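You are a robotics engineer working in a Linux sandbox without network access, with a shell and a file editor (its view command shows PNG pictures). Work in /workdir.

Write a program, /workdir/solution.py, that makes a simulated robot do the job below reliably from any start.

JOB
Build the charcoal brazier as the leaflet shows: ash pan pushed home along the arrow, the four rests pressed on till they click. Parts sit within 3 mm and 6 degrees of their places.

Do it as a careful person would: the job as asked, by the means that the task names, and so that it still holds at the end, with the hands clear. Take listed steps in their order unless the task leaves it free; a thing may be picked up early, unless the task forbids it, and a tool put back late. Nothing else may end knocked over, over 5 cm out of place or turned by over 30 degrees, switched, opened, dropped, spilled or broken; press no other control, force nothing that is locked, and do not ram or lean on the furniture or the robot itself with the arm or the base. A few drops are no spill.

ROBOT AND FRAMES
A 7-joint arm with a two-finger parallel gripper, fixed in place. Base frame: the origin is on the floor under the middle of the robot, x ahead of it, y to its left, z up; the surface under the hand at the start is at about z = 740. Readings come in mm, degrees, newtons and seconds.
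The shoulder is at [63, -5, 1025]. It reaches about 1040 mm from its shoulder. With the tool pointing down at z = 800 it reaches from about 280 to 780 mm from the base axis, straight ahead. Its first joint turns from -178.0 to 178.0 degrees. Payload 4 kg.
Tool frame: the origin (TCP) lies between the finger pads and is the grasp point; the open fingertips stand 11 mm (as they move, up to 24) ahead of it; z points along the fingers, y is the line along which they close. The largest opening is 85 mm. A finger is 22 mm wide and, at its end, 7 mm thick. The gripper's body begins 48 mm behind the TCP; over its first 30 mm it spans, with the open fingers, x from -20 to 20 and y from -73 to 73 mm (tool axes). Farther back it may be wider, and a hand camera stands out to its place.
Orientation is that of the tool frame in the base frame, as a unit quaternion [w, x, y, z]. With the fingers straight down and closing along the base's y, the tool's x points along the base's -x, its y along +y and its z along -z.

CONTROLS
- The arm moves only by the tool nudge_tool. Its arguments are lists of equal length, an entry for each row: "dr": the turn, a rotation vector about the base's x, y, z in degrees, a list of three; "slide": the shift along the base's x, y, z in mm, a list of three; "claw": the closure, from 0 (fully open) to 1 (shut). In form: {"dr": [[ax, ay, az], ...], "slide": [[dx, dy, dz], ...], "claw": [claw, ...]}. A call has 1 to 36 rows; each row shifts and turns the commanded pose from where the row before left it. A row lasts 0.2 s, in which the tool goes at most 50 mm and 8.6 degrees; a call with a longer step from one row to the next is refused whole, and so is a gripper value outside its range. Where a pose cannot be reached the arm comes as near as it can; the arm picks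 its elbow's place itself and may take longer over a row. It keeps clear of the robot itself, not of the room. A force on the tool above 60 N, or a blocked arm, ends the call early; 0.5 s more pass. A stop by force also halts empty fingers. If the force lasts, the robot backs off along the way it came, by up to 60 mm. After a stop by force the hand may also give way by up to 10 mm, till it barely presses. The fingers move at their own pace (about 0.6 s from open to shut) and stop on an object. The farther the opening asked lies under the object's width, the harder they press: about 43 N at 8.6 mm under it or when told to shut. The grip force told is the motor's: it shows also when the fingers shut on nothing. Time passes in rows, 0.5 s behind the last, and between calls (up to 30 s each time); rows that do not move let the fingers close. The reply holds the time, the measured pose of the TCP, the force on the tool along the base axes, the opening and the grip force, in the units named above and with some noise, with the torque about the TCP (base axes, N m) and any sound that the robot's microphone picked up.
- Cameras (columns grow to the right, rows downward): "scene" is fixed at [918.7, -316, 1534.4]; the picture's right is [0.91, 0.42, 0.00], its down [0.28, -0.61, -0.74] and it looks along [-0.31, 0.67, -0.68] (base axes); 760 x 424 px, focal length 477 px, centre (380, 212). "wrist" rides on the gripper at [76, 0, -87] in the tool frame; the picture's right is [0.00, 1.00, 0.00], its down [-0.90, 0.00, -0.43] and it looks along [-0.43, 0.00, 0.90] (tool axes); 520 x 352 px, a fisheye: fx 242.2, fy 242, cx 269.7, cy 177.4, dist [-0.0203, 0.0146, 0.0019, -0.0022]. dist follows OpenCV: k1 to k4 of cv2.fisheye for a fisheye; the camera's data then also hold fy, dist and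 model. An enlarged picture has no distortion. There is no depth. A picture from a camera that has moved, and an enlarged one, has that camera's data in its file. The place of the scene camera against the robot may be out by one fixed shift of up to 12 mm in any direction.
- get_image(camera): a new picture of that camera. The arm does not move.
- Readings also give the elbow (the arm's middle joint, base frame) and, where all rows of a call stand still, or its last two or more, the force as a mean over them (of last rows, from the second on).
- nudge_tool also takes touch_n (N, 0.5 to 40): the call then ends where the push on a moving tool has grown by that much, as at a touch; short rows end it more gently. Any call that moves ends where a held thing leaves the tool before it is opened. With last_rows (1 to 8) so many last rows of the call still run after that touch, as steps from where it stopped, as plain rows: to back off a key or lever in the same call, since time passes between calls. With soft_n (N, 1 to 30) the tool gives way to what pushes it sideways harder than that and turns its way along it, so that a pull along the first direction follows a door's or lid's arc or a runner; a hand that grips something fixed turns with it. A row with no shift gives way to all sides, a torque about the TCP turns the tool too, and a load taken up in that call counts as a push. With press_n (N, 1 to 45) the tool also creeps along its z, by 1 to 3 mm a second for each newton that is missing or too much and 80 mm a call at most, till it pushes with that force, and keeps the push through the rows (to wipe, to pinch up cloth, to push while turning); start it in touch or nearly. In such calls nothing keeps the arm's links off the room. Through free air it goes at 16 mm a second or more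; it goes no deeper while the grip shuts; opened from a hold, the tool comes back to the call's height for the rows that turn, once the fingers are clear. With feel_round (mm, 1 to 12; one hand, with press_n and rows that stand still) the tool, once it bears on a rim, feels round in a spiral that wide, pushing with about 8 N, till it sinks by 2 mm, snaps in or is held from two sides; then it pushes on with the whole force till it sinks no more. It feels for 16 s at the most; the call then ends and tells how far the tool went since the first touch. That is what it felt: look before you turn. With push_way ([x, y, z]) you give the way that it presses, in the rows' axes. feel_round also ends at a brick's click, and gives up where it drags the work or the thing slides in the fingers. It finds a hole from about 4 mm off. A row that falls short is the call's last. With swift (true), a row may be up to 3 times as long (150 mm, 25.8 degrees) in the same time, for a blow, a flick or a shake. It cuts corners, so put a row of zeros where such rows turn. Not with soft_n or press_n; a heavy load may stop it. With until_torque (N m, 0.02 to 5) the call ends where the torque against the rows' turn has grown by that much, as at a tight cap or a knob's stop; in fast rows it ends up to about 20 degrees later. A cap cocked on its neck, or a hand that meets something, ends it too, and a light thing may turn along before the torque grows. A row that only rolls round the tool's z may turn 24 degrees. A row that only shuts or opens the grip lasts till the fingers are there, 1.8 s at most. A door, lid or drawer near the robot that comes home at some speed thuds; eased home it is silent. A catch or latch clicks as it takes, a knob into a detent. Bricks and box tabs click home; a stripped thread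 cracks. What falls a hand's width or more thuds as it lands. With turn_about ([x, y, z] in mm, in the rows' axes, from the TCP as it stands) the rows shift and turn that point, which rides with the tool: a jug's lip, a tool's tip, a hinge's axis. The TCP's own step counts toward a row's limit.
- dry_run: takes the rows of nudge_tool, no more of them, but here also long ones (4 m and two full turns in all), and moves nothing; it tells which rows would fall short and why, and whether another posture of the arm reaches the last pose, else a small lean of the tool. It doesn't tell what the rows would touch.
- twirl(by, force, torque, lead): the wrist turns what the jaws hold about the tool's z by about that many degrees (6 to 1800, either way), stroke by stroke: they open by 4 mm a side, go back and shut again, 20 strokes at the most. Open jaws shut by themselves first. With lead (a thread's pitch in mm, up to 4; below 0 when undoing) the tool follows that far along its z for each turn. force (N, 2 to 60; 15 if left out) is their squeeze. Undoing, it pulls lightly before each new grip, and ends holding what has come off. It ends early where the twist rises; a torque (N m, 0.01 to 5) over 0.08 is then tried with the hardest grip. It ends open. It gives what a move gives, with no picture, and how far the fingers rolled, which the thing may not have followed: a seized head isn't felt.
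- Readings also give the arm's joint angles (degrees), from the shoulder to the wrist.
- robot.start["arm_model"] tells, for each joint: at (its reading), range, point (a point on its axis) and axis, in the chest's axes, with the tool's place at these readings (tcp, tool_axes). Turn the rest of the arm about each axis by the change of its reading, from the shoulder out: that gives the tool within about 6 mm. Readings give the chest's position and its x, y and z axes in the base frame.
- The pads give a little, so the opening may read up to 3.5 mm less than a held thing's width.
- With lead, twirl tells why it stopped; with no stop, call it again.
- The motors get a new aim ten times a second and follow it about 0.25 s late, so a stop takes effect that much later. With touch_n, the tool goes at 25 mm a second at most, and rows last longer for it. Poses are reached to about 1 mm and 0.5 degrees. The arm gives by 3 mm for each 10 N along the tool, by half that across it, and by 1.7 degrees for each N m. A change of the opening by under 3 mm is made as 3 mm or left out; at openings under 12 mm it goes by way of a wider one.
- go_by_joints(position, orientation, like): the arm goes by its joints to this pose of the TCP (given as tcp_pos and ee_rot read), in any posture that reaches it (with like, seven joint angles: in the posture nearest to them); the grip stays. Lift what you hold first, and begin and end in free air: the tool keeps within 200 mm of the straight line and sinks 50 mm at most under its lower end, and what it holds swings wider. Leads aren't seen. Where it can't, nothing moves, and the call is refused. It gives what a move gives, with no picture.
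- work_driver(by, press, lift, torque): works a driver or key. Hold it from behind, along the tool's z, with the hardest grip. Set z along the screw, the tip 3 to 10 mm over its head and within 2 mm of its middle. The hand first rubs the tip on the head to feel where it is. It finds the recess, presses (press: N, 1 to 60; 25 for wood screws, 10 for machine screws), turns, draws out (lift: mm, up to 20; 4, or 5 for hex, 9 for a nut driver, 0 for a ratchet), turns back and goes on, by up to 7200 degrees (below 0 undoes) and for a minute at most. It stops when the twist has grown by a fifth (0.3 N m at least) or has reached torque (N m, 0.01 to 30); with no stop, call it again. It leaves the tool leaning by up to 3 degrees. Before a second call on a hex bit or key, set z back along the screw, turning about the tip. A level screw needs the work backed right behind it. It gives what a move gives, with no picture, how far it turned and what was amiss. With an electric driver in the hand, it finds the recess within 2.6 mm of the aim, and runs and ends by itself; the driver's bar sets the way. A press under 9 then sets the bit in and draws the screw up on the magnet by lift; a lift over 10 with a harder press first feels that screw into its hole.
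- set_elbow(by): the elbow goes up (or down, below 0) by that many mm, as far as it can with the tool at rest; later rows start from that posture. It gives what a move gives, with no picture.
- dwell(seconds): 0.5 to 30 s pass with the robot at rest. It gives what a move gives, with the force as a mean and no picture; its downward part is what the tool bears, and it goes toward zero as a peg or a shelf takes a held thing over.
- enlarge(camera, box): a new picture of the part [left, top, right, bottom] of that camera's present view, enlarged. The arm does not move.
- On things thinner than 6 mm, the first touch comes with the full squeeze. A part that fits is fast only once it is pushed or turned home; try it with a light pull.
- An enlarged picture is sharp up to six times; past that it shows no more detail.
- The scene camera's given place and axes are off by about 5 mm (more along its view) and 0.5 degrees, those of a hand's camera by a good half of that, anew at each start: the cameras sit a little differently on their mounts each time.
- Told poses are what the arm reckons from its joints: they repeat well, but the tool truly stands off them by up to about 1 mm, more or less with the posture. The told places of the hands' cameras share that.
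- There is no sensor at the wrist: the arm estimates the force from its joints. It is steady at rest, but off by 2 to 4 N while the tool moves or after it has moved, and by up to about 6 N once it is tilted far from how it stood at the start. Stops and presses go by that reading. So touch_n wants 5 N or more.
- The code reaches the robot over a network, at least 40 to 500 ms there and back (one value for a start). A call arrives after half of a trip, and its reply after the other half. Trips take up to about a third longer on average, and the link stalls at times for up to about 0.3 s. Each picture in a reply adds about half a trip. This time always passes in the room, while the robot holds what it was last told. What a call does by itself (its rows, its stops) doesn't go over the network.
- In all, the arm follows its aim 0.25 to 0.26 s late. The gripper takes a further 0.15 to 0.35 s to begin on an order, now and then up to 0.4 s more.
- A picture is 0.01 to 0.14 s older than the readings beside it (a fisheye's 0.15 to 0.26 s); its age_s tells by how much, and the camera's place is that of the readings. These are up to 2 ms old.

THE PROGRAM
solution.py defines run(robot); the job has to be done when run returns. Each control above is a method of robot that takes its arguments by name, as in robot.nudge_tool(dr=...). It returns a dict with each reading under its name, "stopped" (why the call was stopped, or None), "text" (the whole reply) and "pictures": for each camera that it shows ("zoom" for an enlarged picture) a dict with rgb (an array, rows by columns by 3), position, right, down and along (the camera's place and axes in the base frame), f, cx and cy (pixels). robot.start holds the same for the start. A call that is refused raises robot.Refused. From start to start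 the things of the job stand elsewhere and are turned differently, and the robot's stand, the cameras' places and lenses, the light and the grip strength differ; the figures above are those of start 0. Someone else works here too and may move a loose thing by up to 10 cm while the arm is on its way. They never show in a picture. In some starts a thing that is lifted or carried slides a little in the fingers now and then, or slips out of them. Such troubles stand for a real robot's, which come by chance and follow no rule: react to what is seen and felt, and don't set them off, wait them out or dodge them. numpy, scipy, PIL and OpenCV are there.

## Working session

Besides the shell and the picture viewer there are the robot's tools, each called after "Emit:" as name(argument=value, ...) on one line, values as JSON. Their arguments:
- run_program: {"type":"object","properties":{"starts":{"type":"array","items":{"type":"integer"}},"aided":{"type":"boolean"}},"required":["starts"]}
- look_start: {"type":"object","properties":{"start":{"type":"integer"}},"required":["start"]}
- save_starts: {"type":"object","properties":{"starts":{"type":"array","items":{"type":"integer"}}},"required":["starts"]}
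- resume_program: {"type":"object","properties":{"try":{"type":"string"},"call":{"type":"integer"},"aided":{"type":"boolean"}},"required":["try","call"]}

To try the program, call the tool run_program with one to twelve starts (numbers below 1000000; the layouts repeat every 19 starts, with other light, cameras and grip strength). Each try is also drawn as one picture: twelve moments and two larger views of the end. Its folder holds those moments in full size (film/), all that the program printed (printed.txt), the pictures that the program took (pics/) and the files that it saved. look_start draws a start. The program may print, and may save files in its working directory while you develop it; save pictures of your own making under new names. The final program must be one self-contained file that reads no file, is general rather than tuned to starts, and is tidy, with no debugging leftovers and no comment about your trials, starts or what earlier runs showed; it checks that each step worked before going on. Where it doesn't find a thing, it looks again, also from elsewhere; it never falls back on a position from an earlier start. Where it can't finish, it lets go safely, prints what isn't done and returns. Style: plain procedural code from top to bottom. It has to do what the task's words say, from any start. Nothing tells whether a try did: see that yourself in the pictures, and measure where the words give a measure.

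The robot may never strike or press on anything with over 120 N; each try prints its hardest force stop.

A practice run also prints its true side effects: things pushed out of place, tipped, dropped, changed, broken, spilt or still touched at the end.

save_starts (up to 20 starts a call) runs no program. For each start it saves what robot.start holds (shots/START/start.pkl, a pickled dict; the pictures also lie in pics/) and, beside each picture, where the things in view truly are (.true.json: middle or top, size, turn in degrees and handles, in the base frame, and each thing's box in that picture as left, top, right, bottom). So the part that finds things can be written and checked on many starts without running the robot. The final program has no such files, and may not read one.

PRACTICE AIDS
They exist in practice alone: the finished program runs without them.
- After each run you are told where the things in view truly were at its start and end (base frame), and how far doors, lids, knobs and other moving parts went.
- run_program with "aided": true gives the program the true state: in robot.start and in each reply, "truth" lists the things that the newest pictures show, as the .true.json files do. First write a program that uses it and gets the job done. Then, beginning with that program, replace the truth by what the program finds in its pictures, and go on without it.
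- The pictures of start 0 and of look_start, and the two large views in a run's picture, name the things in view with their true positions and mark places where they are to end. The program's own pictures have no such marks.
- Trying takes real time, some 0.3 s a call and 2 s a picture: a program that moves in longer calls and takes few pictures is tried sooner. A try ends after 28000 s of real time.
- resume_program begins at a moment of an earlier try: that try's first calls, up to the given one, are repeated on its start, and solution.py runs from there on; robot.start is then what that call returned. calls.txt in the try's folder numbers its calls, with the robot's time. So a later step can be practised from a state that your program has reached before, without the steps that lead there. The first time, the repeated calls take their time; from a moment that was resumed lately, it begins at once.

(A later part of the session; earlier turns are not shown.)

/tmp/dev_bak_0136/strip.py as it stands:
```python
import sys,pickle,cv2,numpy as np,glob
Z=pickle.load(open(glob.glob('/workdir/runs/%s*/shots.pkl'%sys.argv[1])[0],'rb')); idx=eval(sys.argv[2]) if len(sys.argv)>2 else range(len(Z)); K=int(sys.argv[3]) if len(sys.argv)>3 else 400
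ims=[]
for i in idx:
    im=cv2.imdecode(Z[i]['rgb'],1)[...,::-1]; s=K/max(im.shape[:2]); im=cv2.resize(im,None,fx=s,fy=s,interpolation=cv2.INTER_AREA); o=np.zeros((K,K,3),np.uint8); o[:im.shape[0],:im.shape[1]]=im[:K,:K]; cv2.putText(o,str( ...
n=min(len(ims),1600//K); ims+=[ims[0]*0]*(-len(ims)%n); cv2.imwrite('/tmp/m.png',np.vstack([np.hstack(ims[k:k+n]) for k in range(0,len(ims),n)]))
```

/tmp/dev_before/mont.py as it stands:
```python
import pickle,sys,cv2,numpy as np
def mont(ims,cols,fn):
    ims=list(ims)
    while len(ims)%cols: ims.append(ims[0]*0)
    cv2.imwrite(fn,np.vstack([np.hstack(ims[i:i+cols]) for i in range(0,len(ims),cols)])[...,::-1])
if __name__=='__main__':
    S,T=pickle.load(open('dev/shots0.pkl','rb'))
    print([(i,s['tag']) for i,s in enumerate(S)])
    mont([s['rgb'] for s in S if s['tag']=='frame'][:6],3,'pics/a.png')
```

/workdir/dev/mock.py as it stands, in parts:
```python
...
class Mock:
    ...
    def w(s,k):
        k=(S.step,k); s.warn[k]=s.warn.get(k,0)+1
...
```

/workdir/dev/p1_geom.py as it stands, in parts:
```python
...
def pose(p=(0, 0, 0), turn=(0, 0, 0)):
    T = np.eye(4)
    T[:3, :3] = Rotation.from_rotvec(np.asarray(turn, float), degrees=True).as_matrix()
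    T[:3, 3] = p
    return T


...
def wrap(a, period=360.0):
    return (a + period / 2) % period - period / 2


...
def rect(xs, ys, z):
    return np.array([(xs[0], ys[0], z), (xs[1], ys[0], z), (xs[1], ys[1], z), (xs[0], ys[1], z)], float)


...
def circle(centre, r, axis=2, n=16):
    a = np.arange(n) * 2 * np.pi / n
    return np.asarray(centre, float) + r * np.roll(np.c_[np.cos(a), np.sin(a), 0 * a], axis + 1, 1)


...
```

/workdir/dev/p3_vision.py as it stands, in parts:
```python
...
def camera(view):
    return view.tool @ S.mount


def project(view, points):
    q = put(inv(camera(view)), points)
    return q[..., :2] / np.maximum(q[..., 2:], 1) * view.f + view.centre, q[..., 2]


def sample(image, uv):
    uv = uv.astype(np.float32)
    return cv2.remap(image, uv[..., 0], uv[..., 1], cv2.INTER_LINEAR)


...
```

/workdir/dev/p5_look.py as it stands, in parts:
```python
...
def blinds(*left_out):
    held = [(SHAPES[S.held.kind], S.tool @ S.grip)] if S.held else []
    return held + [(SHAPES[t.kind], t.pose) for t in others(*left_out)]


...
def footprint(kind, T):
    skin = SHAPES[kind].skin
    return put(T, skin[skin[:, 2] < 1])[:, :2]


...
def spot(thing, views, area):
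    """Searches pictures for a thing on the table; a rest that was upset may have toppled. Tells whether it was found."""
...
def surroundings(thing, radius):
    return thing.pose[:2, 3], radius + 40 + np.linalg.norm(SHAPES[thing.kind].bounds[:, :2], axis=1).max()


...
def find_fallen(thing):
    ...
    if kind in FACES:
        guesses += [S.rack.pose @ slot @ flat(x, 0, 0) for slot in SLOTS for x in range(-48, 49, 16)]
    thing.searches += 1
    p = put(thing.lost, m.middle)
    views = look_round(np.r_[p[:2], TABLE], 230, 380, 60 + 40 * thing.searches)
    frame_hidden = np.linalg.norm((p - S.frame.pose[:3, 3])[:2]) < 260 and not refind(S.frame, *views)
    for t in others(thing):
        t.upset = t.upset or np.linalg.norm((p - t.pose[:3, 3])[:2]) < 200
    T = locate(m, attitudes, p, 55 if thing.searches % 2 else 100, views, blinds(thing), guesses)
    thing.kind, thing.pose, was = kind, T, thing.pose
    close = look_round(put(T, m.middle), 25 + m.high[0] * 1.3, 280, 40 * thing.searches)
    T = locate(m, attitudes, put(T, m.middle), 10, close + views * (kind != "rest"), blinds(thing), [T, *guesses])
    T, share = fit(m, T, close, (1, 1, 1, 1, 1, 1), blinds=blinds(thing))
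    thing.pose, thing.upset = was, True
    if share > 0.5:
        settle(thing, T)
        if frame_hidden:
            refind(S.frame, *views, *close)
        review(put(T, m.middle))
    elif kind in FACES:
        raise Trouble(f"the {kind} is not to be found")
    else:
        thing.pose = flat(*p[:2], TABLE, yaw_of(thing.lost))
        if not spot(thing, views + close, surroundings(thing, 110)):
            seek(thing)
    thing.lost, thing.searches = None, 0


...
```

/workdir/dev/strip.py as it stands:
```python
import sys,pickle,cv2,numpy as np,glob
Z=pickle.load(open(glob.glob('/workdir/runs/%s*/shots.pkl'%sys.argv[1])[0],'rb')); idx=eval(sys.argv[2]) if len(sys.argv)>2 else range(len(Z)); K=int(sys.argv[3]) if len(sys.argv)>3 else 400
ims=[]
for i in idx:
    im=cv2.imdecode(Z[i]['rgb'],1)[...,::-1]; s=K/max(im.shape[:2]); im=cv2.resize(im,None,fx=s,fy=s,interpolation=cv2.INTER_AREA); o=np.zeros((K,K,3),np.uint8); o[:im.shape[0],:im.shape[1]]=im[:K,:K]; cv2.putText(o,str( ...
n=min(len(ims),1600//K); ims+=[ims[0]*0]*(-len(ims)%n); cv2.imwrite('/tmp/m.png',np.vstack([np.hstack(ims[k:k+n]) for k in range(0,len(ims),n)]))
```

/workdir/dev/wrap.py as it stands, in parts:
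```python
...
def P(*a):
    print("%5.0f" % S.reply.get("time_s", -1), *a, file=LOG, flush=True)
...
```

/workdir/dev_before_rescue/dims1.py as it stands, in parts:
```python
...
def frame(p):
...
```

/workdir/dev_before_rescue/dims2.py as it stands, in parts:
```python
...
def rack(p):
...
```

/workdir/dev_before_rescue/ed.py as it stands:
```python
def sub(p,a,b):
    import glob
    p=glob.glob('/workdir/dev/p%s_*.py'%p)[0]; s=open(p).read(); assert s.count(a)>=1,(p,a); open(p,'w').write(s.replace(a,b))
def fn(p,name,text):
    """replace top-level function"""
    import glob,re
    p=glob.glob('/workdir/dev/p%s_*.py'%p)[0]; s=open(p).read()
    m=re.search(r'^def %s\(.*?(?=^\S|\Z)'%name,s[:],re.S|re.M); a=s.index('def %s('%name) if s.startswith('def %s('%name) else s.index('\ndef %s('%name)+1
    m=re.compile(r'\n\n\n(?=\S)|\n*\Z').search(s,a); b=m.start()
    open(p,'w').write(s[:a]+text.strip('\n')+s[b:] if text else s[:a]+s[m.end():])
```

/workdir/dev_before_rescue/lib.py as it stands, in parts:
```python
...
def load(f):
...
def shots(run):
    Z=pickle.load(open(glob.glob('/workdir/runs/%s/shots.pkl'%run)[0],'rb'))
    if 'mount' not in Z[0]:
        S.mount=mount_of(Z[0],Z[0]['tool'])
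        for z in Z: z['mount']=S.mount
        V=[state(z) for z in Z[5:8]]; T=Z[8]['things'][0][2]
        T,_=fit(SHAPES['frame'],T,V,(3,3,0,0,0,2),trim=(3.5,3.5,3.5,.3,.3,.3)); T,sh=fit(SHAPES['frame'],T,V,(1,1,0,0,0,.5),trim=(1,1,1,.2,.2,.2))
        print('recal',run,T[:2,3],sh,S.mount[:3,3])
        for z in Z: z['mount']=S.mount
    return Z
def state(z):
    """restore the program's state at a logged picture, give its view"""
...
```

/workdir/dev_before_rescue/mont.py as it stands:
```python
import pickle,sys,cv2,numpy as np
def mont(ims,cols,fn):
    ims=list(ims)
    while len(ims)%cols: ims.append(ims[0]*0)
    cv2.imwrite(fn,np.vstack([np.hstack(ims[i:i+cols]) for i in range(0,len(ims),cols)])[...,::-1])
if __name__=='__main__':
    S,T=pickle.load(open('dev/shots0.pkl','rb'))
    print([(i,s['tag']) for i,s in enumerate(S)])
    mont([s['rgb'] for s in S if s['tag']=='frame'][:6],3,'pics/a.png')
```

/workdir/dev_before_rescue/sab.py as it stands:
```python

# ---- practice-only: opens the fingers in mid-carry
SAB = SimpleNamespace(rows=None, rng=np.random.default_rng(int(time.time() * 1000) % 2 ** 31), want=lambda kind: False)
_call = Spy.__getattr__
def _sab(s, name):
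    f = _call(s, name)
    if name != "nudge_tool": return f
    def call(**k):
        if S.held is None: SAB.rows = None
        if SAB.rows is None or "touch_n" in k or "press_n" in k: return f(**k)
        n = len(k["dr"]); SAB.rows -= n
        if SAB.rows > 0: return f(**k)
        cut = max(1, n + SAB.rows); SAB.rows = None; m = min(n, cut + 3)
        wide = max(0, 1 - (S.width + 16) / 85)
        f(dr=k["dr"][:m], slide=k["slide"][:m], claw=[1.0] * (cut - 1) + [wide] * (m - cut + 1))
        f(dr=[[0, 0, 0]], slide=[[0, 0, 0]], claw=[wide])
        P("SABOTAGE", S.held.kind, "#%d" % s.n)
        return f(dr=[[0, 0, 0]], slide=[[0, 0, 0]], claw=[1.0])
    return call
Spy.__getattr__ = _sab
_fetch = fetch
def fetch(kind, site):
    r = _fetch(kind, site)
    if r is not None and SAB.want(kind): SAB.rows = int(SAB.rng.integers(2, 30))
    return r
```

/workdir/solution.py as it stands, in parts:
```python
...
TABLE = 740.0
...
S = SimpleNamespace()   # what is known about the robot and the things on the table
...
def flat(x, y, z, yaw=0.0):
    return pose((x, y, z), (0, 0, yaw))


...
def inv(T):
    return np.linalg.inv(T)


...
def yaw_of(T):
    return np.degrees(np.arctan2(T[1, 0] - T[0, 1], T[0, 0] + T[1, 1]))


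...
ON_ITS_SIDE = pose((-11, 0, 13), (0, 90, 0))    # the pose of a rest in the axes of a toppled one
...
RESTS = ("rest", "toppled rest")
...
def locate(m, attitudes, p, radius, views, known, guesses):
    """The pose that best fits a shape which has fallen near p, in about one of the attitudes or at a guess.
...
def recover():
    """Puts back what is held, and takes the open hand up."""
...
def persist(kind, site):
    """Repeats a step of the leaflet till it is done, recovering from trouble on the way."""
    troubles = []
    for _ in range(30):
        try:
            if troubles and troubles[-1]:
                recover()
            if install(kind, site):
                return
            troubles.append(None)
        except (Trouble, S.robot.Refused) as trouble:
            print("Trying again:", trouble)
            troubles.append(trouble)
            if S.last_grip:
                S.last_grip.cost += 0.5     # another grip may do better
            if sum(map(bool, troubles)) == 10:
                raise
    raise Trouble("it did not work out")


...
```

View /tmp/m.png

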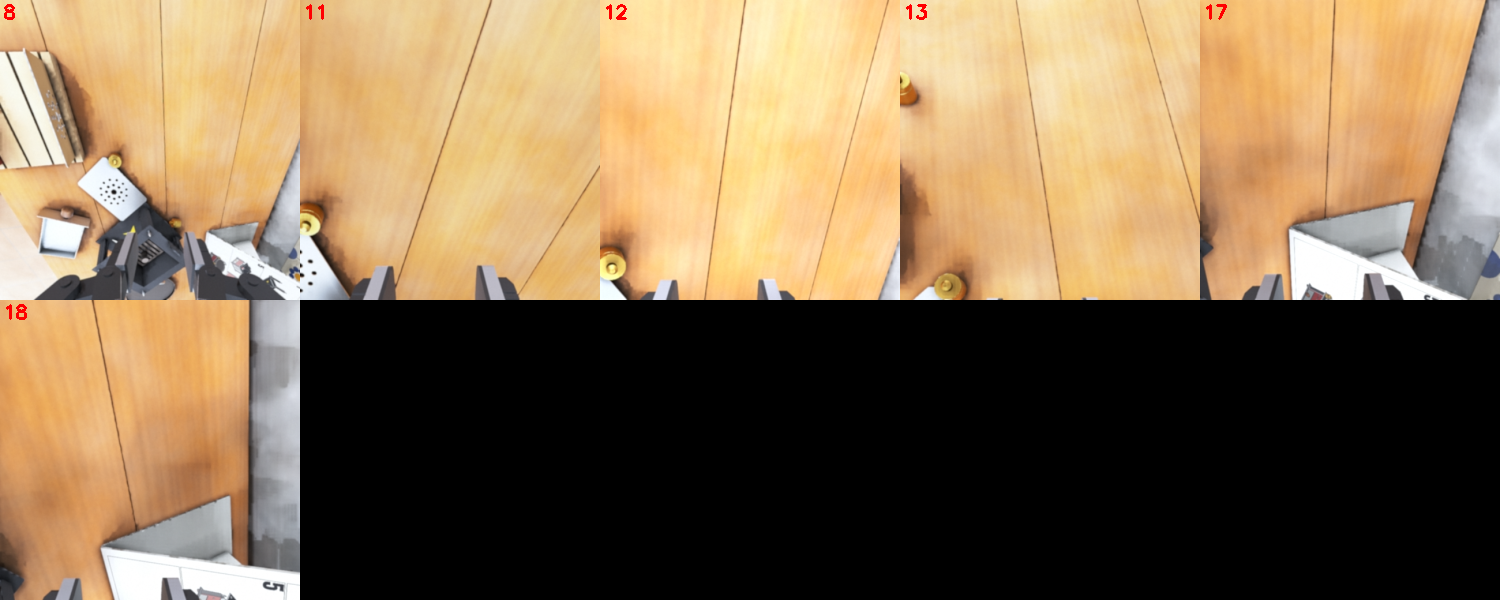

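```bash
cd /workdir && export OMP_NUM_THREADS=1 && python - <<'EOF'
exec(open('dev/ed.py').read())
sub(5,'''    T = locate(m, attitudes, p, 55 if thing.searches % 2 else 100, views, blinds(thing), guesses)
    thing.kind, thing.pose, was = kind, T, thing.pose
''','''    thing.upset, was, below = True, thing.pose, flat(*p[:2], TABLE, yaw_of(thing.lost))
    thing.pose = below
    if kind == "rest" and thing.searches % 2 and spot(thing, views, surroundings(thing, 170)):
        T = thing.pose if thing.kind == kind else thing.pose @ ON_ITS_SIDE
    else:
        T = locate(m, attitudes, p, 55 if thing.searches % 2 else 100, views, blinds(thing), guesses)
    thing.kind, thing.pose = kind, T
''')
sub(5,'''    thing.pose, thing.upset = was, True
''','''    thing.pose = was
''')
sub(5,'''        thing.pose = flat(*p[:2], TABLE, yaw_of(thing.lost))
        if not spot(thing, views + close, surroundings(thing, 110)):
''','''        thing.pose = below
        if not spot(thing, views + close, surroundings(thing, 170)):
''')
EOF
cat > dev/exp10.py <<'EOF'

CHANCE = {"wall": .25, "front": .35, "pan": .5, "bowl": .6, "grate": .6, "rest": .55, "griddle": .7}
_persist = persist
def persist(kind, site):
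    n = [SAB.rng.random() < CHANCE[kind]]
    SAB.want = lambda k: n.pop() if n else False
    try:
        _persist(kind, site); P("STEPDONE", kind)
    except Trouble as e:
        P("STEPFAILED", kind, e); print("STEPFAILED", kind, e)
        for t in S.things: t.lost = None
        try: recover()
        except Trouble: pass
        if kind == "bowl" or S.held: raise
        if kind.endswith("rest"):
            for t in S.things:
                if t.kind in RESTS and t.stuck: t.kind, t.state = "rest", "built"; t.site = inv(S.frame.pose) @ t.pose
            raise
EOF
cat dev/p[0-9]_*.py dev/wrap.py dev/sab.py dev/exp10.py | sed 's/== 10:/== 5:/; s/print("Trying again:", trouble)/pass/' > solution.py; python -c "import ast;ast.parse(open('/workdir/solution.py').read())"; sed -n '/^def find_fallen/,/^def settle/p' dev/p5_look.py
```

```text
def find_fallen(thing):
    """Looks for a part that may have fallen, first from afar and then from close by, and notes how it lies."""
    kind = "rest" if thing.kind in RESTS else thing.kind
    m = FACES.get(kind) or SHAPES[kind]
    attitudes = [np.eye(4)] + [ON_ITS_FACE] * (kind in ("rest", *FACES)) + [ON_ITS_SIDE] * (kind in FACES)
    guesses = [thing.pose, thing.lost] + [S.frame.pose @ site for name, site in STEPS if name == kind]
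    if kind in FACES:
        guesses += [S.rack.pose @ slot @ flat(x, 0, 0) for slot in SLOTS for x in range(-48, 49, 16)]
    thing.searches += 1
    p = put(thing.lost, m.middle)
    views = look_round(np.r_[p[:2], TABLE], 230, 380, 60 + 40 * thing.searches)
    frame_hidden = np.linalg.norm((p - S.frame.pose[:3, 3])[:2]) < 260 and not refind(S.frame, *views)
    for t in others(thing):
        t.upset = t.upset or np.linalg.norm((p - t.pose[:3, 3])[:2]) < 200
    thing.upset, was, below = True, thing.pose, flat(*p[:2], TABLE, yaw_of(thing.lost))
    thing.pose = below
    if kind == "rest" and thing.searches % 2 and spot(thing, views, surroundings(thing, 170)):
        T = thing.pose if thing.kind == kind else thing.pose @ ON_ITS_SIDE
    else:
        T = locate(m, attitudes, p, 55 if thing.searches % 2 else 100, views, blinds(thing), guesses)
    thing.kind, thing.pose = kind, T
    close = look_round(put(T, m.middle), 25 + m.high[0] * 1.3, 280, 40 * thing.searches)
    T = locate(m, attitudes, put(T, m.middle), 10, close + views * (kind != "rest"), blinds(thing), [T, *guesses])
    T, share = fit(m, T, close, (1, 1, 1, 1, 1, 1), blinds=blinds(thing))
    thing.pose = was
    if share > 0.5:
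        settle(thing, T)
        if frame_hidden:
            refind(S.frame, *views, *close)
        review(put(T, m.middle))
    elif kind in FACES:
        raise Trouble(f"the {kind} is not to be found")
    else:
        thing.pose = below
        if not spot(thing, views + close, surroundings(thing, 170)):
            seek(thing)
    thing.lost, thing.searches = None, 0


def settle(thing, T):
```

Emit:
run_program(starts=[85,86,87,88], aided=true)

```text
start 85: the program ran to its end; ended at 937 s after 434 calls; force stops 0; side effects: none; picture: runs/051_start85/film.png
truly, at the start (base frame, mm): brazier frame middle [610.0, -64.0, 803.0], turned -79.0 degrees; brazier front middle [363.0, 180.0, 793.0], turned -90.0 degrees; brazier wall middle [403.0, 180.0, 793.0], turned -90.0 degrees; brazier wall middle [447.0, 180.0, 793.0], turned -90.0 degrees; brazier wall middle [487.0, 180.0, 793.0], turned -90.0 degrees; ash pan middle [408.0, -121.0, 757.0], turned 92.0 degrees; fire bowl middle [716.0, 150.0, 775.0], turned 3.0 degrees; fire grate middle [472.0, -247.0, 756.0], turned -89.0 degrees; round griddle middle [579.0, -414.0, 760.0], turned 173.0 degrees; griddle rest middle [604.0, 335.0, 755.0], turned -41.0 degrees; griddle rest middle [570.0, 143.0, 755.0], turned 32.0 degrees; griddle rest middle [504.0, 349.0, 755.0], turned -125.0 degrees; griddle rest middle [412.0, -514.0, 755.0], turned 155.0 degrees
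truly, at the end (base frame, mm): brazier frame middle [610.0, -64.0, 803.0], turned -79.0 degrees; brazier front middle [536.0, -78.0, 803.0], turned -79.0 degrees; brazier wall middle [549.0, 134.0, 761.0], turned -81.0 degrees; brazier wall middle [594.0, 9.0, 803.0], turned -169.0 degrees; brazier wall middle [682.0, -48.0, 803.0], turned -79.0 degrees; ash pan middle [584.0, -69.0, 775.0], turned -79.0 degrees; fire bowl middle [705.0, 42.0, 837.0], turned -19.0 degrees; fire grate middle [472.0, -247.0, 756.0], turned -89.0 degrees; round griddle middle [579.0, -414.0, 760.0], turned 173.0 degrees; griddle rest middle [604.0, 335.0, 755.0], turned -41.0 degrees; griddle rest middle [571.0, 143.0, 755.0], turned 32.0 degrees; griddle rest middle [504.0, 349.0, 755.0], turned -125.0 degrees; griddle rest middle [412.0, -514.0, 755.0], turned 155.0 degrees; charcoal brazier leaflet middle [869.0, -291.0, 873.0], turned -89.0 degrees
STEPFAILED wall the wall lies where the fingers can't get hold of it
STEPFAILED bowl there is no better place for the bowl
Stopped: there is no better place for the bowl. Not done: pan, bowl, grate, rest, rest, rest, rest, griddle

start 86: the program ran to its end; ended at 1053 s after 550 calls; force stops 1, the hardest at 60 N; side effects: brazier rest1 on the floor; brazier left was dropped, not set down; brazier rest1 was dropped, not set down; picture: runs/051_start86/film.png
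truly, at the start (base frame, mm): brazier frame middle [404.0, 259.0, 803.0], turned -144.0 degrees; brazier front middle [200.0, 384.0, 793.0], turned -45.0 degrees; brazier wall middle [228.0, 412.0, 793.0], turned -45.0 degrees; brazier wall middle [259.0, 443.0, 793.0], turned -45.0 degrees; brazier wall middle [287.0, 472.0, 793.0], turned -45.0 degrees; ash pan middle [631.0, 339.0, 757.0], turned -97.0 degrees; fire bowl middle [477.0, 549.0, 775.0], turned -156.0 degrees; fire grate middle [553.0, 42.0, 756.0], turned -43.0 degrees; round griddle middle [788.0, 105.0, 760.0], turned 4.0 degrees; griddle rest middle [192.0, 575.0, 755.0], turned 50.0 degrees; griddle rest middle [322.0, 704.0, 755.0], turned -150.0 degrees; griddle rest middle [87.0, 497.0, 755.0], turned -174.0 degrees; griddle rest middle [601.0, 166.0, 755.0], turned -167.0 degrees
truly, at the end (base frame, mm): brazier frame middle [489.0, 217.0, 803.0], turned -147.0 degrees; brazier wall middle [530.0, 155.0, 803.0], turned -147.0 degrees; brazier wall middle [426.0, 177.0, 803.0], turned -57.0 degrees; brazier wall middle [552.0, 259.0, 803.0], turned -57.0 degrees; ash pan middle [474.0, 239.0, 775.0], turned -147.0 degrees; fire bowl middle [489.0, 218.0, 836.0], turned -147.0 degrees; fire grate middle [489.0, 218.0, 820.0], turned 33.0 degrees; round griddle middle [788.0, 105.0, 760.0], turned 4.0 degrees; griddle rest middle [593.0, 195.0, 868.0], turned 46.0 degrees; griddle rest middle [511.0, 321.0, 868.0], turned -173.0 degrees; griddle rest middle [467.0, 113.0, 868.0], turned -161.0 degrees; charcoal brazier leaflet middle [960.0, 329.0, 873.0], turned -42.0 degrees
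STEPFAILED rest there is no better place for the toppled rest
Stopped: there is no better place for the toppled rest. Not done: griddle

start 87: the program ran to its end; ended at 553 s after 117 calls; force stops 0; side effects: none; picture: runs/051_start87/film.png
truly, at the start (base frame, mm): brazier frame middle [600.0, 202.0, 803.0], turned 133.0 degrees; brazier front middle [342.0, 243.0, 793.0], turned -45.0 degrees; brazier wall middle [370.0, 271.0, 793.0], turned -45.0 degrees; brazier wall middle [401.0, 302.0, 793.0], turned -45.0 degrees; brazier wall middle [429.0, 330.0, 793.0], turned -45.0 degrees; ash pan middle [655.0, -10.0, 757.0], turned -41.0 degrees; fire bowl middle [555.0, 480.0, 775.0], turned -139.0 degrees; fire grate middle [815.0, 155.0, 756.0], turned -54.0 degrees; round griddle middle [939.0, -65.0, 760.0], turned 92.0 degrees; griddle rest middle [299.0, 380.0, 755.0], turned 149.0 degrees; griddle rest middle [234.0, 326.0, 755.0], turned 144.0 degrees; griddle rest middle [445.0, 168.0, 755.0], turned 73.0 degrees; griddle rest middle [758.0, -187.0, 755.0], turned 39.0 degrees
truly, at the end (base frame, mm): brazier frame middle [600.0, 202.0, 803.0], turned 133.0 degrees; brazier front middle [342.0, 243.0, 793.0], turned -45.0 degrees; brazier wall middle [370.0, 271.0, 793.0], turned -45.0 degrees; brazier wall middle [401.0, 302.0, 793.0], turned -45.0 degrees; brazier wall middle [429.0, 330.0, 793.0], turned -45.0 degrees; ash pan middle [655.0, -10.0, 757.0], turned -41.0 degrees; fire bowl middle [555.0, 480.0, 775.0], turned -139.0 degrees; fire grate middle [815.0, 155.0, 756.0], turned -54.0 degrees; round griddle middle [939.0, -65.0, 760.0], turned 92.0 degrees; griddle rest middle [299.0, 380.0, 755.0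], turned 149.0 degrees; griddle rest middle [234.0, 326.0, 755.0], turned 144.0 degrees; griddle rest middle [445.0, 168.0, 755.0], turned 73.0 degrees; griddle rest middle [758.0, -187.0, 755.0], turned 39.0 degrees
STEPFAILED wall there is no place where the frame can be built on
STEPFAILED wall there is no place where the frame can be built on
STEPFAILED wall there is no place where the frame can be built on
STEPFAILED front there is no place where the frame can be built on
STEPFAILED pan there is no place where the frame can be built on
STEPFAILED bowl there is no place where the frame can be built on
Stopped: there is no place where the frame can be built on. Not done: wall, wall, wall, front, pan, bowl, grate, rest, rest, rest, rest, griddle

start 88: the program ran to its end; ended at 776 s after 395 calls; force stops 0; side effects: none; picture: runs/051_start88/film.png
truly, at the start (base frame, mm): brazier frame middle [431.0, 574.0, 803.0], turned 108.0 degrees; brazier front middle [94.0, 490.0, 793.0], turned -45.0 degrees; brazier wall middle [122.0, 518.0, 793.0], turned -45.0 degrees; brazier wall middle [153.0, 549.0, 793.0], turned -45.0 degrees; brazier wall middle [181.0, 578.0, 793.0], turned -45.0 degrees; ash pan middle [354.0, 271.0, 757.0], turned 138.0 degrees; fire bowl middle [359.0, 862.0, 775.0], turned 52.0 degrees; fire grate middle [538.0, 373.0, 756.0], turned -163.0 degrees; round griddle middle [737.0, 169.0, 760.0], turned -54.0 degrees; griddle rest middle [155.0, 675.0, 755.0], turned -79.0 degrees; griddle rest middle [246.0, 386.0, 755.0], turned -151.0 degrees; griddle rest middle [66.0, 702.0, 755.0], turned 31.0 degrees; griddle rest middle [546.0, 235.0, 755.0], turned -51.0 degrees
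truly, at the end (base frame, mm): brazier frame middle [374.0, 461.0, 803.0], turned 48.0 degrees; brazier front middle [404.0, 434.0, 789.0], turned -101.0 degrees; brazier wall middle [319.0, 511.0, 803.0], turned -132.0 degrees; brazier wall middle [324.0, 405.0, 803.0], turned -42.0 degrees; brazier wall middle [425.0, 517.0, 803.0], turned -42.0 degrees; ash pan middle [354.0, 271.0, 757.0], turned 138.0 degrees; fire bowl middle [359.0, 862.0, 775.0], turned 52.0 degrees; fire grate middle [538.0, 373.0, 756.0], turned -163.0 degrees; round griddle middle [737.0, 169.0, 760.0], turned -54.0 degrees; griddle rest middle [155.0, 675.0, 755.0], turned -79.0 degrees; griddle rest middle [246.0, 386.0, 755.0], turned -151.0 degrees; griddle rest middle [66.0, 702.0, 755.0], turned 31.0 degrees; griddle rest middle [546.0, 235.0, 755.0], turned -51.0 degrees
STEPFAILED front the front lies where the fingers can't get hold of it
STEPFAILED pan there is no better place for the pan
STEPFAILED bowl there is no better place for the bowl
Stopped: there is no better place for the bowl. Not done: front, pan, bowl, grate, rest, rest, rest, rest, griddle
```

```bash
cd /workdir && head -30 runs/051_start87/log.txt | cut -c1-150; python dev/strip.py 051_start87 "[1,2,3,8]" 380; cat dev/mock.py | head -70
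```

```text
   46   take_stock 
        frame [ 20.4 576. ] err [ 0.  -1.6 -2. ] yaw -0.2 truetilt 0 esttilt 0.0
        bowl [ 44.  686.6] err [-0.8 -3.4 -0. ] yaw -0.5 truetilt 0 esttilt 0.0
        griddle [ -4.3 876.7] err [-4.7 -0.6 -0.3] yaw 0.9 truetilt 0 esttilt 0.0
        pan [ -1. 593.] err [-1.2  0.7  0.5] yaw -0.2 truetilt 0 esttilt 0.0
        rack [ 41.3 431.7] -
        wall [ 41.7 491.6] err [-2.2 -2.7 -0. ] yaw -0.1 truetilt 2 esttilt 0.0
        wall [ 41.5 451.7] err [-2.5 -2.9 -0. ] yaw -0.1 truetilt 2 esttilt 0.0
        wall [ 41.1 411.8] err [ 0.1 -0.2  0. ] yaw -0.1 truetilt 2 esttilt 0.0
        front [ 40.7 371.9] err [-0.2 -0.4  0. ] yaw -0.1 truetilt 2 esttilt 0.0
        grate [ 11.5 767.6] err [-2.7 -2.4 -0. ] yaw -0.3 truetilt 0 esttilt 0.0
        rest [-15.  721.3] err [-1.5 -0.2 -1.3] yaw -0.0 truetilt 0 esttilt 0.0
        rest [ 62.  368.6] err [-0.9 -0.5 -1.2] yaw -0.0 truetilt 0 esttilt 0.0
        rest [ 23.8 419.1] err [-1.4  0.9 -1.3] yaw -0.0 truetilt 0 esttilt 0.0
        rest [ 57.8 447.1] err [-0.9 -1.5 -1.2] yaw -0.0 truetilt 0 esttilt 0.0
        leaflet [ 18.9 990.2] - mount [-2.3 -1.8 -5.6  0.4  0.2  0.1]
   46 install ======== wall #24
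   65   confirm frame True pic8 share 0.94 err [-0.1 -2.1 -2. ] yaw -0.3 truetilt 0 esttilt 0.0
   65   confirm grate True pic8 share [0.86] err [ 0.4 -2.5 -0. ] yaw -0.3 truetilt 0 esttilt 0.0
   65   confirm rest True pic8 share [0.92] err [-0.4 -2.4 -1.3] yaw -0.0 truetilt 0 esttilt 0.0
   65 shift #27 frame slide 75mm 45deg blockers ['pan']
   65 make_room #27 ['pan']
   87   confirm pan True pic9 share [0.95] err [ 0.2 -1.4  0.5] yaw -0.0 truetilt 0 esttilt 0.0
   87   confirm rest True pic9 share [0.88] err [ 0.5 -4.  -1.3] yaw -0.0 truetilt 0 esttilt 0.0
   87 !! plan_elsewhere #30 there is no better place for the pan
   87 recover #30
   87 install ======== wall #30
   92   confirm frame True pic10 share [0.94] err [-0.4 -2.  -2. ] yaw -0.3 truetilt 0 esttilt 0.0
   92   confirm grate True pic10 share [0.89] err [-0.1 -2.4 -0. ] yaw -0.3 truetilt 0 esttilt 0.0
   92   confirm rest True pic10 share [0.87] err [-0.8 -2.5 -1.2] yaw -0.0 truetilt 0 esttilt 0.0
exec(open('/workdir/dev/lib.py').read())
from lay import L
import traceback
class Refused(Exception): pass
VERB=len(sys.argv)>2
def j7_of(T): return wrap(bearing(T[:, 1]) + 90 - bearing(T[:3, 3] - WRIST * T[:3, 2] - SHOULDER))
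class Mock:
    Refused=Refused
    def __init__(s,n):
        s.start=pickle.load(open(f'shots/{n}/start.pkl','rb')); note0(s.start); s.T=S.tool; s.gap=85; s.t=0; s.j7=s.start['joint angles'][6]; s.width=0; s.warn={}; s.calls=0
    def w(s,k):
        k=(S.step,k); s.warn[k]=s.warn.get(k,0)+1
    def nudge_tool(s,dr,slide,claw,touch_n=None,**k):
        assert 1<=len(dr)<=36,len(dr); s.calls+=1
        if claw[0]<1: s.gap=85*(1-claw[0])
        else: s.gap=s.width
        for a,d in zip(dr,slide):
            assert np.linalg.norm(a)<8.6 and np.linalg.norm(d)<50
            T=pose(turn=a)@s.T; T[:3,3]=s.T[:3,3]+d; s.T=T; s.t+=.2
            s.j7+=wrap(j7_of(T)-s.j7)
            if abs(s.j7)>174: s.w('j7')
            x=T[:3,3]-WRIST*T[:3,2]-SHOULDER
            if stretch(T)==np.inf and not REACH<np.linalg.norm(x)<REACH+6: s.w('reach %s'%(np.round([np.linalg.norm(x),*polar(T)[1:3]],-1)))
            H=hand_shape(round(s.gap))
            for t in in_the_way(H,[T],others(),0):
                if not (S.step=='rest' and S.target.kind=='rest' and t.kind in('bowl','wall','front','frame') and T[2,3]<740+112+27) and not (s.width and t is S.target) and not (S.step=='pan' and t.kind=='pan') and not (S.held is S.frame and t.state=='built'): s.w('hand-'+t.kind)
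            if put(T,H.skin)[:,2].min()<TABLE: s.w('hand-table')
            if S.held:
                for t in in_the_way(SHAPES[S.held.kind],[T@S.grip],others(),0):
                    if not ((touch_n or np.hypot(*d[:2])<3) and (t.state in('built','fixed') or t is S.frame)): s.w('held-'+t.kind)
        s.t+=.8
        q=Rotation.from_matrix(s.T[:3,:3]).as_quat()
        return {'tcp_pos':s.T[:3,3].copy(),'ee_rot':[q[3],*q[:3]],'finger_gap':s.gap,'joint angles':[bearing(wrist_of(s.T))]+[0]*5+[s.j7],'stopped':None,'heard':'snap','contact_force':[0,0,0]}
    def go_by_joints(s,**k): return s.nudge_tool([[0,0,0]],[[0,0,0]],[S.claw])
def note0(r): S.clicked=False; S.held=None; note(r)
def picture(points): S.pics+=1; return None
def confirm(t,*v): return True
def spot(t,v,a): return True
def gauge(view=None): S.pics+=1
def fit(m,T,*a,**k): return T,1
def sits(part,site):
    look_from_above(put(S.frame.pose, 0.5 * site[:3, 3]), 150, 330); return True
def take_stock():
    side=np.sign(S.reply["joint angles"][6]) or 1
    tr={}
    for a in L[N]: tr.setdefault(a['name'].split()[-1],[]).append(flat(*a['centre'][:2],740,a['yaw']))
    import os
    tr['leaflet']=[T for k,T in pickle.load(open(f'dev/stock_{N}.pkl','rb')) if k=='leaflet'] if os.path.exists(f'dev/stock_{N}.pkl') else [flat(900,480,740,-45)]
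    survey(90*side,0)
    S.frame=add_thing('frame',tr['frame'][0],'loose'); side=np.sign(S.reply["joint angles"][6]) or 1
    for twist, height in ((115, 300), (0, 350), (-115, 300)): look_from_above(S.frame.pose[:3, 3], 140, height, twist * side)
    for k in ["bowl","griddle","pan","grate","rest","leaflet"]:
        for T in tr[k]: add_thing(k,T,'fixed' if k=='leaflet' else 'loose')
    p=np.mean([t[:3,3] for t in tr['front']+tr['wall']],0); R=flat(*p,yaw_of(tr['front'][0])); S.rack=add_thing('rack',R,'fixed')
    for slot in SLOTS: add_thing('front' if np.linalg.norm((R@slot)[:2,3]-tr['front'][0][:2,3])<15 else 'wall',R@slot,'racked').site=slot
    S.table = ConvexHull(np.vstack([footprint(t.kind, t.pose) for t in S.things])).equations
    assert len(S.things)==15,len(S.things)
    if 'MOVE' in globals(): MOVE()
_grasp,_install,_shift,_jaws=grasp,install,shift,jaws
def grasp(t,g):
    S.target=t; S.pending=g.width; S.log.append('%s%s'%(t.kind[:4],'/%d'%g.lean if g.lean else ''))
    return _grasp(t,g)
def jaws(g):
    S.robot.width=S.pending if g==0 else 0
    if g==0: S.pending=0
    _jaws(g)
def install(k,s): S.step=k; return _install(k,s)
def shift(t,p):
    if not p.blockers: S.log.append('[%s %s %.0f %.0f°]'%(p.act.__name__,t.kind,*(apart(t.pose,p.way[0]) if hasattr(p,'way') else (np.linalg.norm(getattr(p,'shift',0)),0))))
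    return _shift(t,p)
```

View /tmp/m.png

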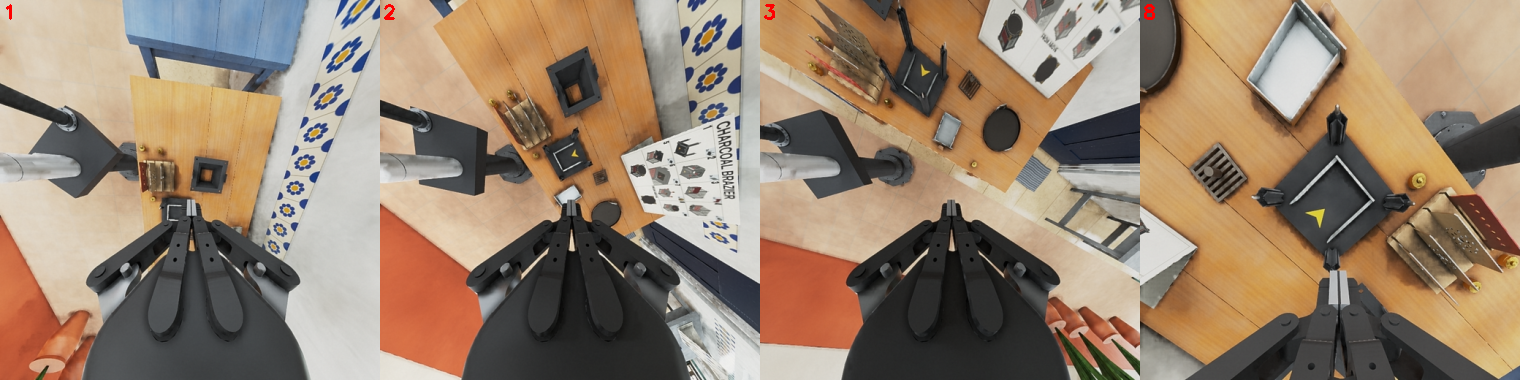

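```bash
cd /workdir && export OMP_NUM_THREADS=1 && cat dev/mock2.py dev/mock3.py | head -40; sed -n '70,200p' dev/mock.py; cat > dev/t_table.py <<'EOF'
exec(open('/workdir/dev/lib.py').read())
runs={}
for d in sorted(glob.glob('/workdir/runs/04[45]_*')+glob.glob('/workdir/runs/051_*')): runs.setdefault(int(d.split('start')[1])%19,d.split('/')[-1])
ims=[]; out={}
for n in sorted(runs):
    Z=shots(runs[n]); V=[state(z) for z in Z[:5]]; state(Z[8]); out[n]=[(t.kind,t.state,t.pose,t.site) for t in S.things]
    x,y=np.meshgrid(np.arange(-250,1300,6.),np.arange(-800,1250,6.)); P=np.dstack([x,y,0*x+740]); acc=0; tot=1e-9
    for v in V:
        uv,d=project(v,P); eye=camera(v)[:3,3]; w=(sample(v.free,uv)*(d>1)>.99)*(((eye[2]-740)**2/((P-eye)**2).sum(2))**6); acc=acc+w[...,None]*sample(v.rgb,uv); tot=tot+w
    im=(acc/tot[...,None]).astype(np.uint8).copy()
    F=np.vstack([footprint(t.kind,t.pose) for t in S.things]); px=lambda q:((q-(-250,-800))/6).astype(np.int32)
    cv2.polylines(im,[px(F[ConvexHull(F).vertices])],True,(0,0,255),1)
    R=S.rack.pose[:2,:2]; q=F@R; cv2.polylines(im,[px(rect(*zip(q.min(0),q.max(0)),0)[:,:2]@R.T)],True,(0,160,0),1)
    cv2.circle(im,tuple(px(np.array([60,0]))),4,(255,0,0),-1)
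    im=np.ascontiguousarray(im[::-1]); cv2.putText(im,str(n),(3,16),0,.6,(255,0,0),2); ims.append(im[...,::-1])
pickle.dump(out,open('dev/stocks.pkl','wb'))
ims+=[ims[0]*0]*(-len(ims)%7); cv2.imwrite('/tmp/m.png',np.vstack([np.hstack(ims[k:k+7]) for k in range(0,len(ims),7)]))
EOF
python dev/t_table.py
```

```text
"""fallen panels lying flat: does the planner find a way?"""
import sys
_a=sys.argv[:]; sys.argv=sys.argv[:2]
exec(open('/workdir/dev/mock.py').read().split("if __name__")[0])
def find_fallen(thing):
    settle(thing, thing.lost); thing.lost=None; thing.upset=True
def press(*a,**k): pass
_feel=feel
def feel(goal,force=13.,speed=25.):
    r=_feel(goal,force,speed)
    return 5 if getattr(S,'tipping',0) else r
_tip=tip_up
def tip_up(p,plan):
    S.tipping=1
    try: _tip(p,plan)
    finally: S.tipping=0
_fetch=fetch
def fetch(kind,site):
    r=_fetch(kind,site)
    if r is not None and kind in FACES and len(built())==DROP and not S.dropped:
        S.dropped=True; t=S.held; S.held=None; S.robot.gap=0
        for _ in range(500):
            u=rng.uniform(0,1); p=S.rack.pose[:3,3]*(1-u)+S.frame.pose[:3,3]*u+np.r_[rng.normal(size=2)*45,0]
            T=flat(*p[:2],TABLE,rng.uniform(0,360))@ON_ITS_FACE
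            if not in_the_way(SHAPES[kind],[T,raised(T,10)],others(t),1): break
        t.lost=T; S.log.append('DROP(%.0f,%.0f,%.0f)'%(*p[:2],yaw_of(T@inv(ON_ITS_FACE))))
        raise Trouble('dropped')
    return r
STEPS0=STEPS
def run(robot):
    S.robot, S.claw, S.last_grip, S.clicked = robot, 1.0, None, False
    S.things, S.frame, S.rack, S.held = [], None, None, None
    note(robot.start); S.lens = robot.start["pictures"]["wrist"]; S.home, S.mount = S.tool, mount_of(S.lens, S.tool)
    take_stock()
    try:
        for kind, site in STEPS[:4]: persist(kind, site)
        return 'OK'
    except Trouble as e: return 'FAIL %s'%e
import io,contextlib
if __name__=='__main__':
    return _shift(t,p)
if __name__=='__main__':
  for N in eval(sys.argv[1]):
    S.pics=0; S.step='-'; S.log=[]; S.target=None; S.pending=0; t0=time.time(); R=Mock(N)
    try: run(R)
    except Exception: traceback.print_exc()
    print('L',N,'robot %.0fs calls %d pics %d cpu %.0fs'%(R.t,R.calls,S.pics,time.time()-t0),' '.join(S.log),R.warn or '',flush=True)
```

View /tmp/m.png

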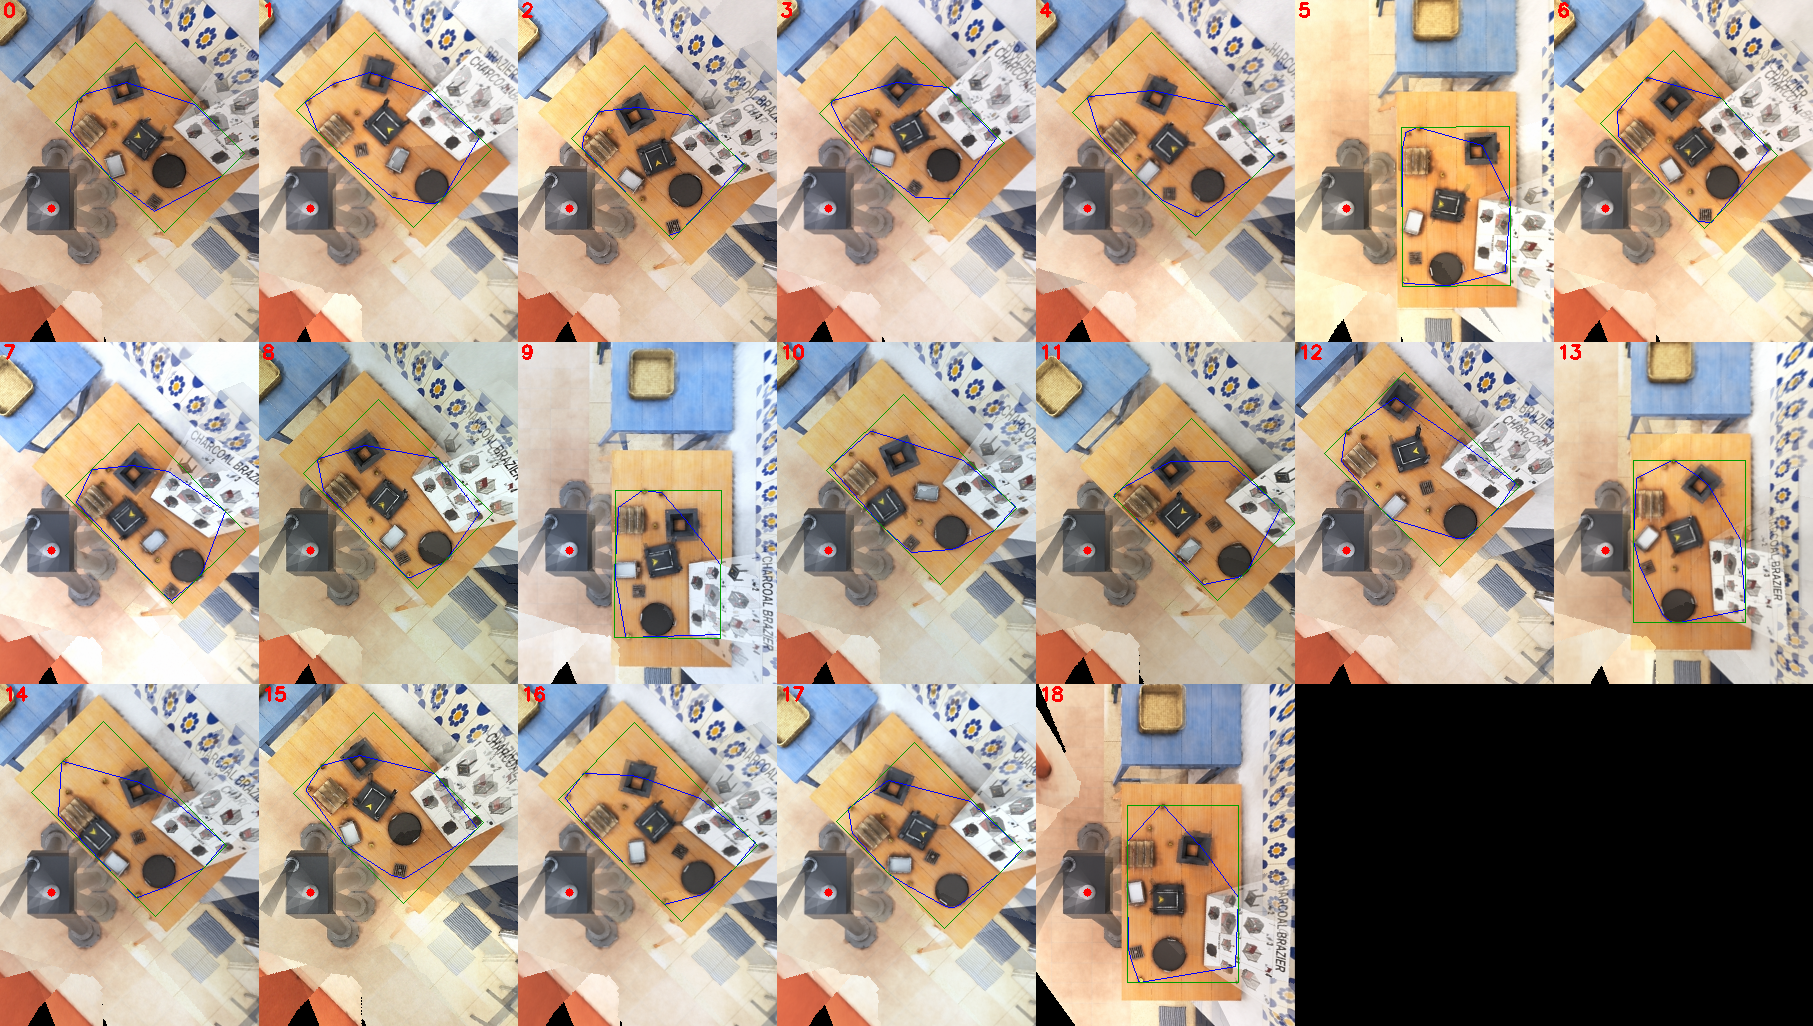

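```bash
cd /workdir && export OMP_NUM_THREADS=1 && cat > dev/t_moves.py <<'EOF'
# when were things moved by someone else (from the truth lists of aided runs)
exec(open('/workdir/dev/lib.py').read())
for d in sorted(glob.glob('/workdir/runs/04[45]_*')+glob.glob('/workdir/runs/02[23]_*')+glob.glob('/workdir/runs/051_*')):
    Z=pickle.load(open(d+'/shots.pkl','rb')); last={}; out=[]
    for i,z in enumerate(Z):
        for a in z['truth']:
            k=a['name'].split()[-1]
            if k in('wall','rest','front','leaflet'): continue
            if k in last:
                b,j=last[k]; dd=np.linalg.norm(np.subtract(a['centre'],b['centre'])[:2])
                mine=[t for t in z['things'] if t[0]==k]
                if dd>12 and abs(a['centre'][2]-b['centre'][2])<3 and mine and z['held']!=k and mine[0][1]!='built' and np.linalg.norm(mine[0][2][:2,3]-a['centre'][:2])>25:
                    out.append('%s %.0fmm %.0f° pic%d held=%s built=%d'%(k,dd,wrap(a['yaw']-b['yaw']),i,z['held'],sum(t[1]=='built' for t in z['things'])))
            last[k]=a,i
    if out: print(d[-11:],out)
EOF
python dev/t_moves.py
```

```text
022_start49 ['frame 96mm 0° pic13 held=None built=0']
023_start51 ['bowl 64mm 7° pic42 held=None built=5', 'frame 35mm -18° pic45 held=None built=5']
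023_start55 ['frame 74mm -8° pic17 held=None built=0']
044_start73 ['grate 72mm 0° pic61 held=None built=6']
044_start75 ['pan 97mm 0° pic30 held=None built=4']
044_start76 ['griddle 76mm -1° pic12 held=None built=0']
045_start80 ['griddle 58mm 0° pic80 held=None built=11']
045_start81 ['frame 91mm 3° pic8 held=None built=0']
045_start84 ['frame 56mm 1° pic8 held=None built=0']
```

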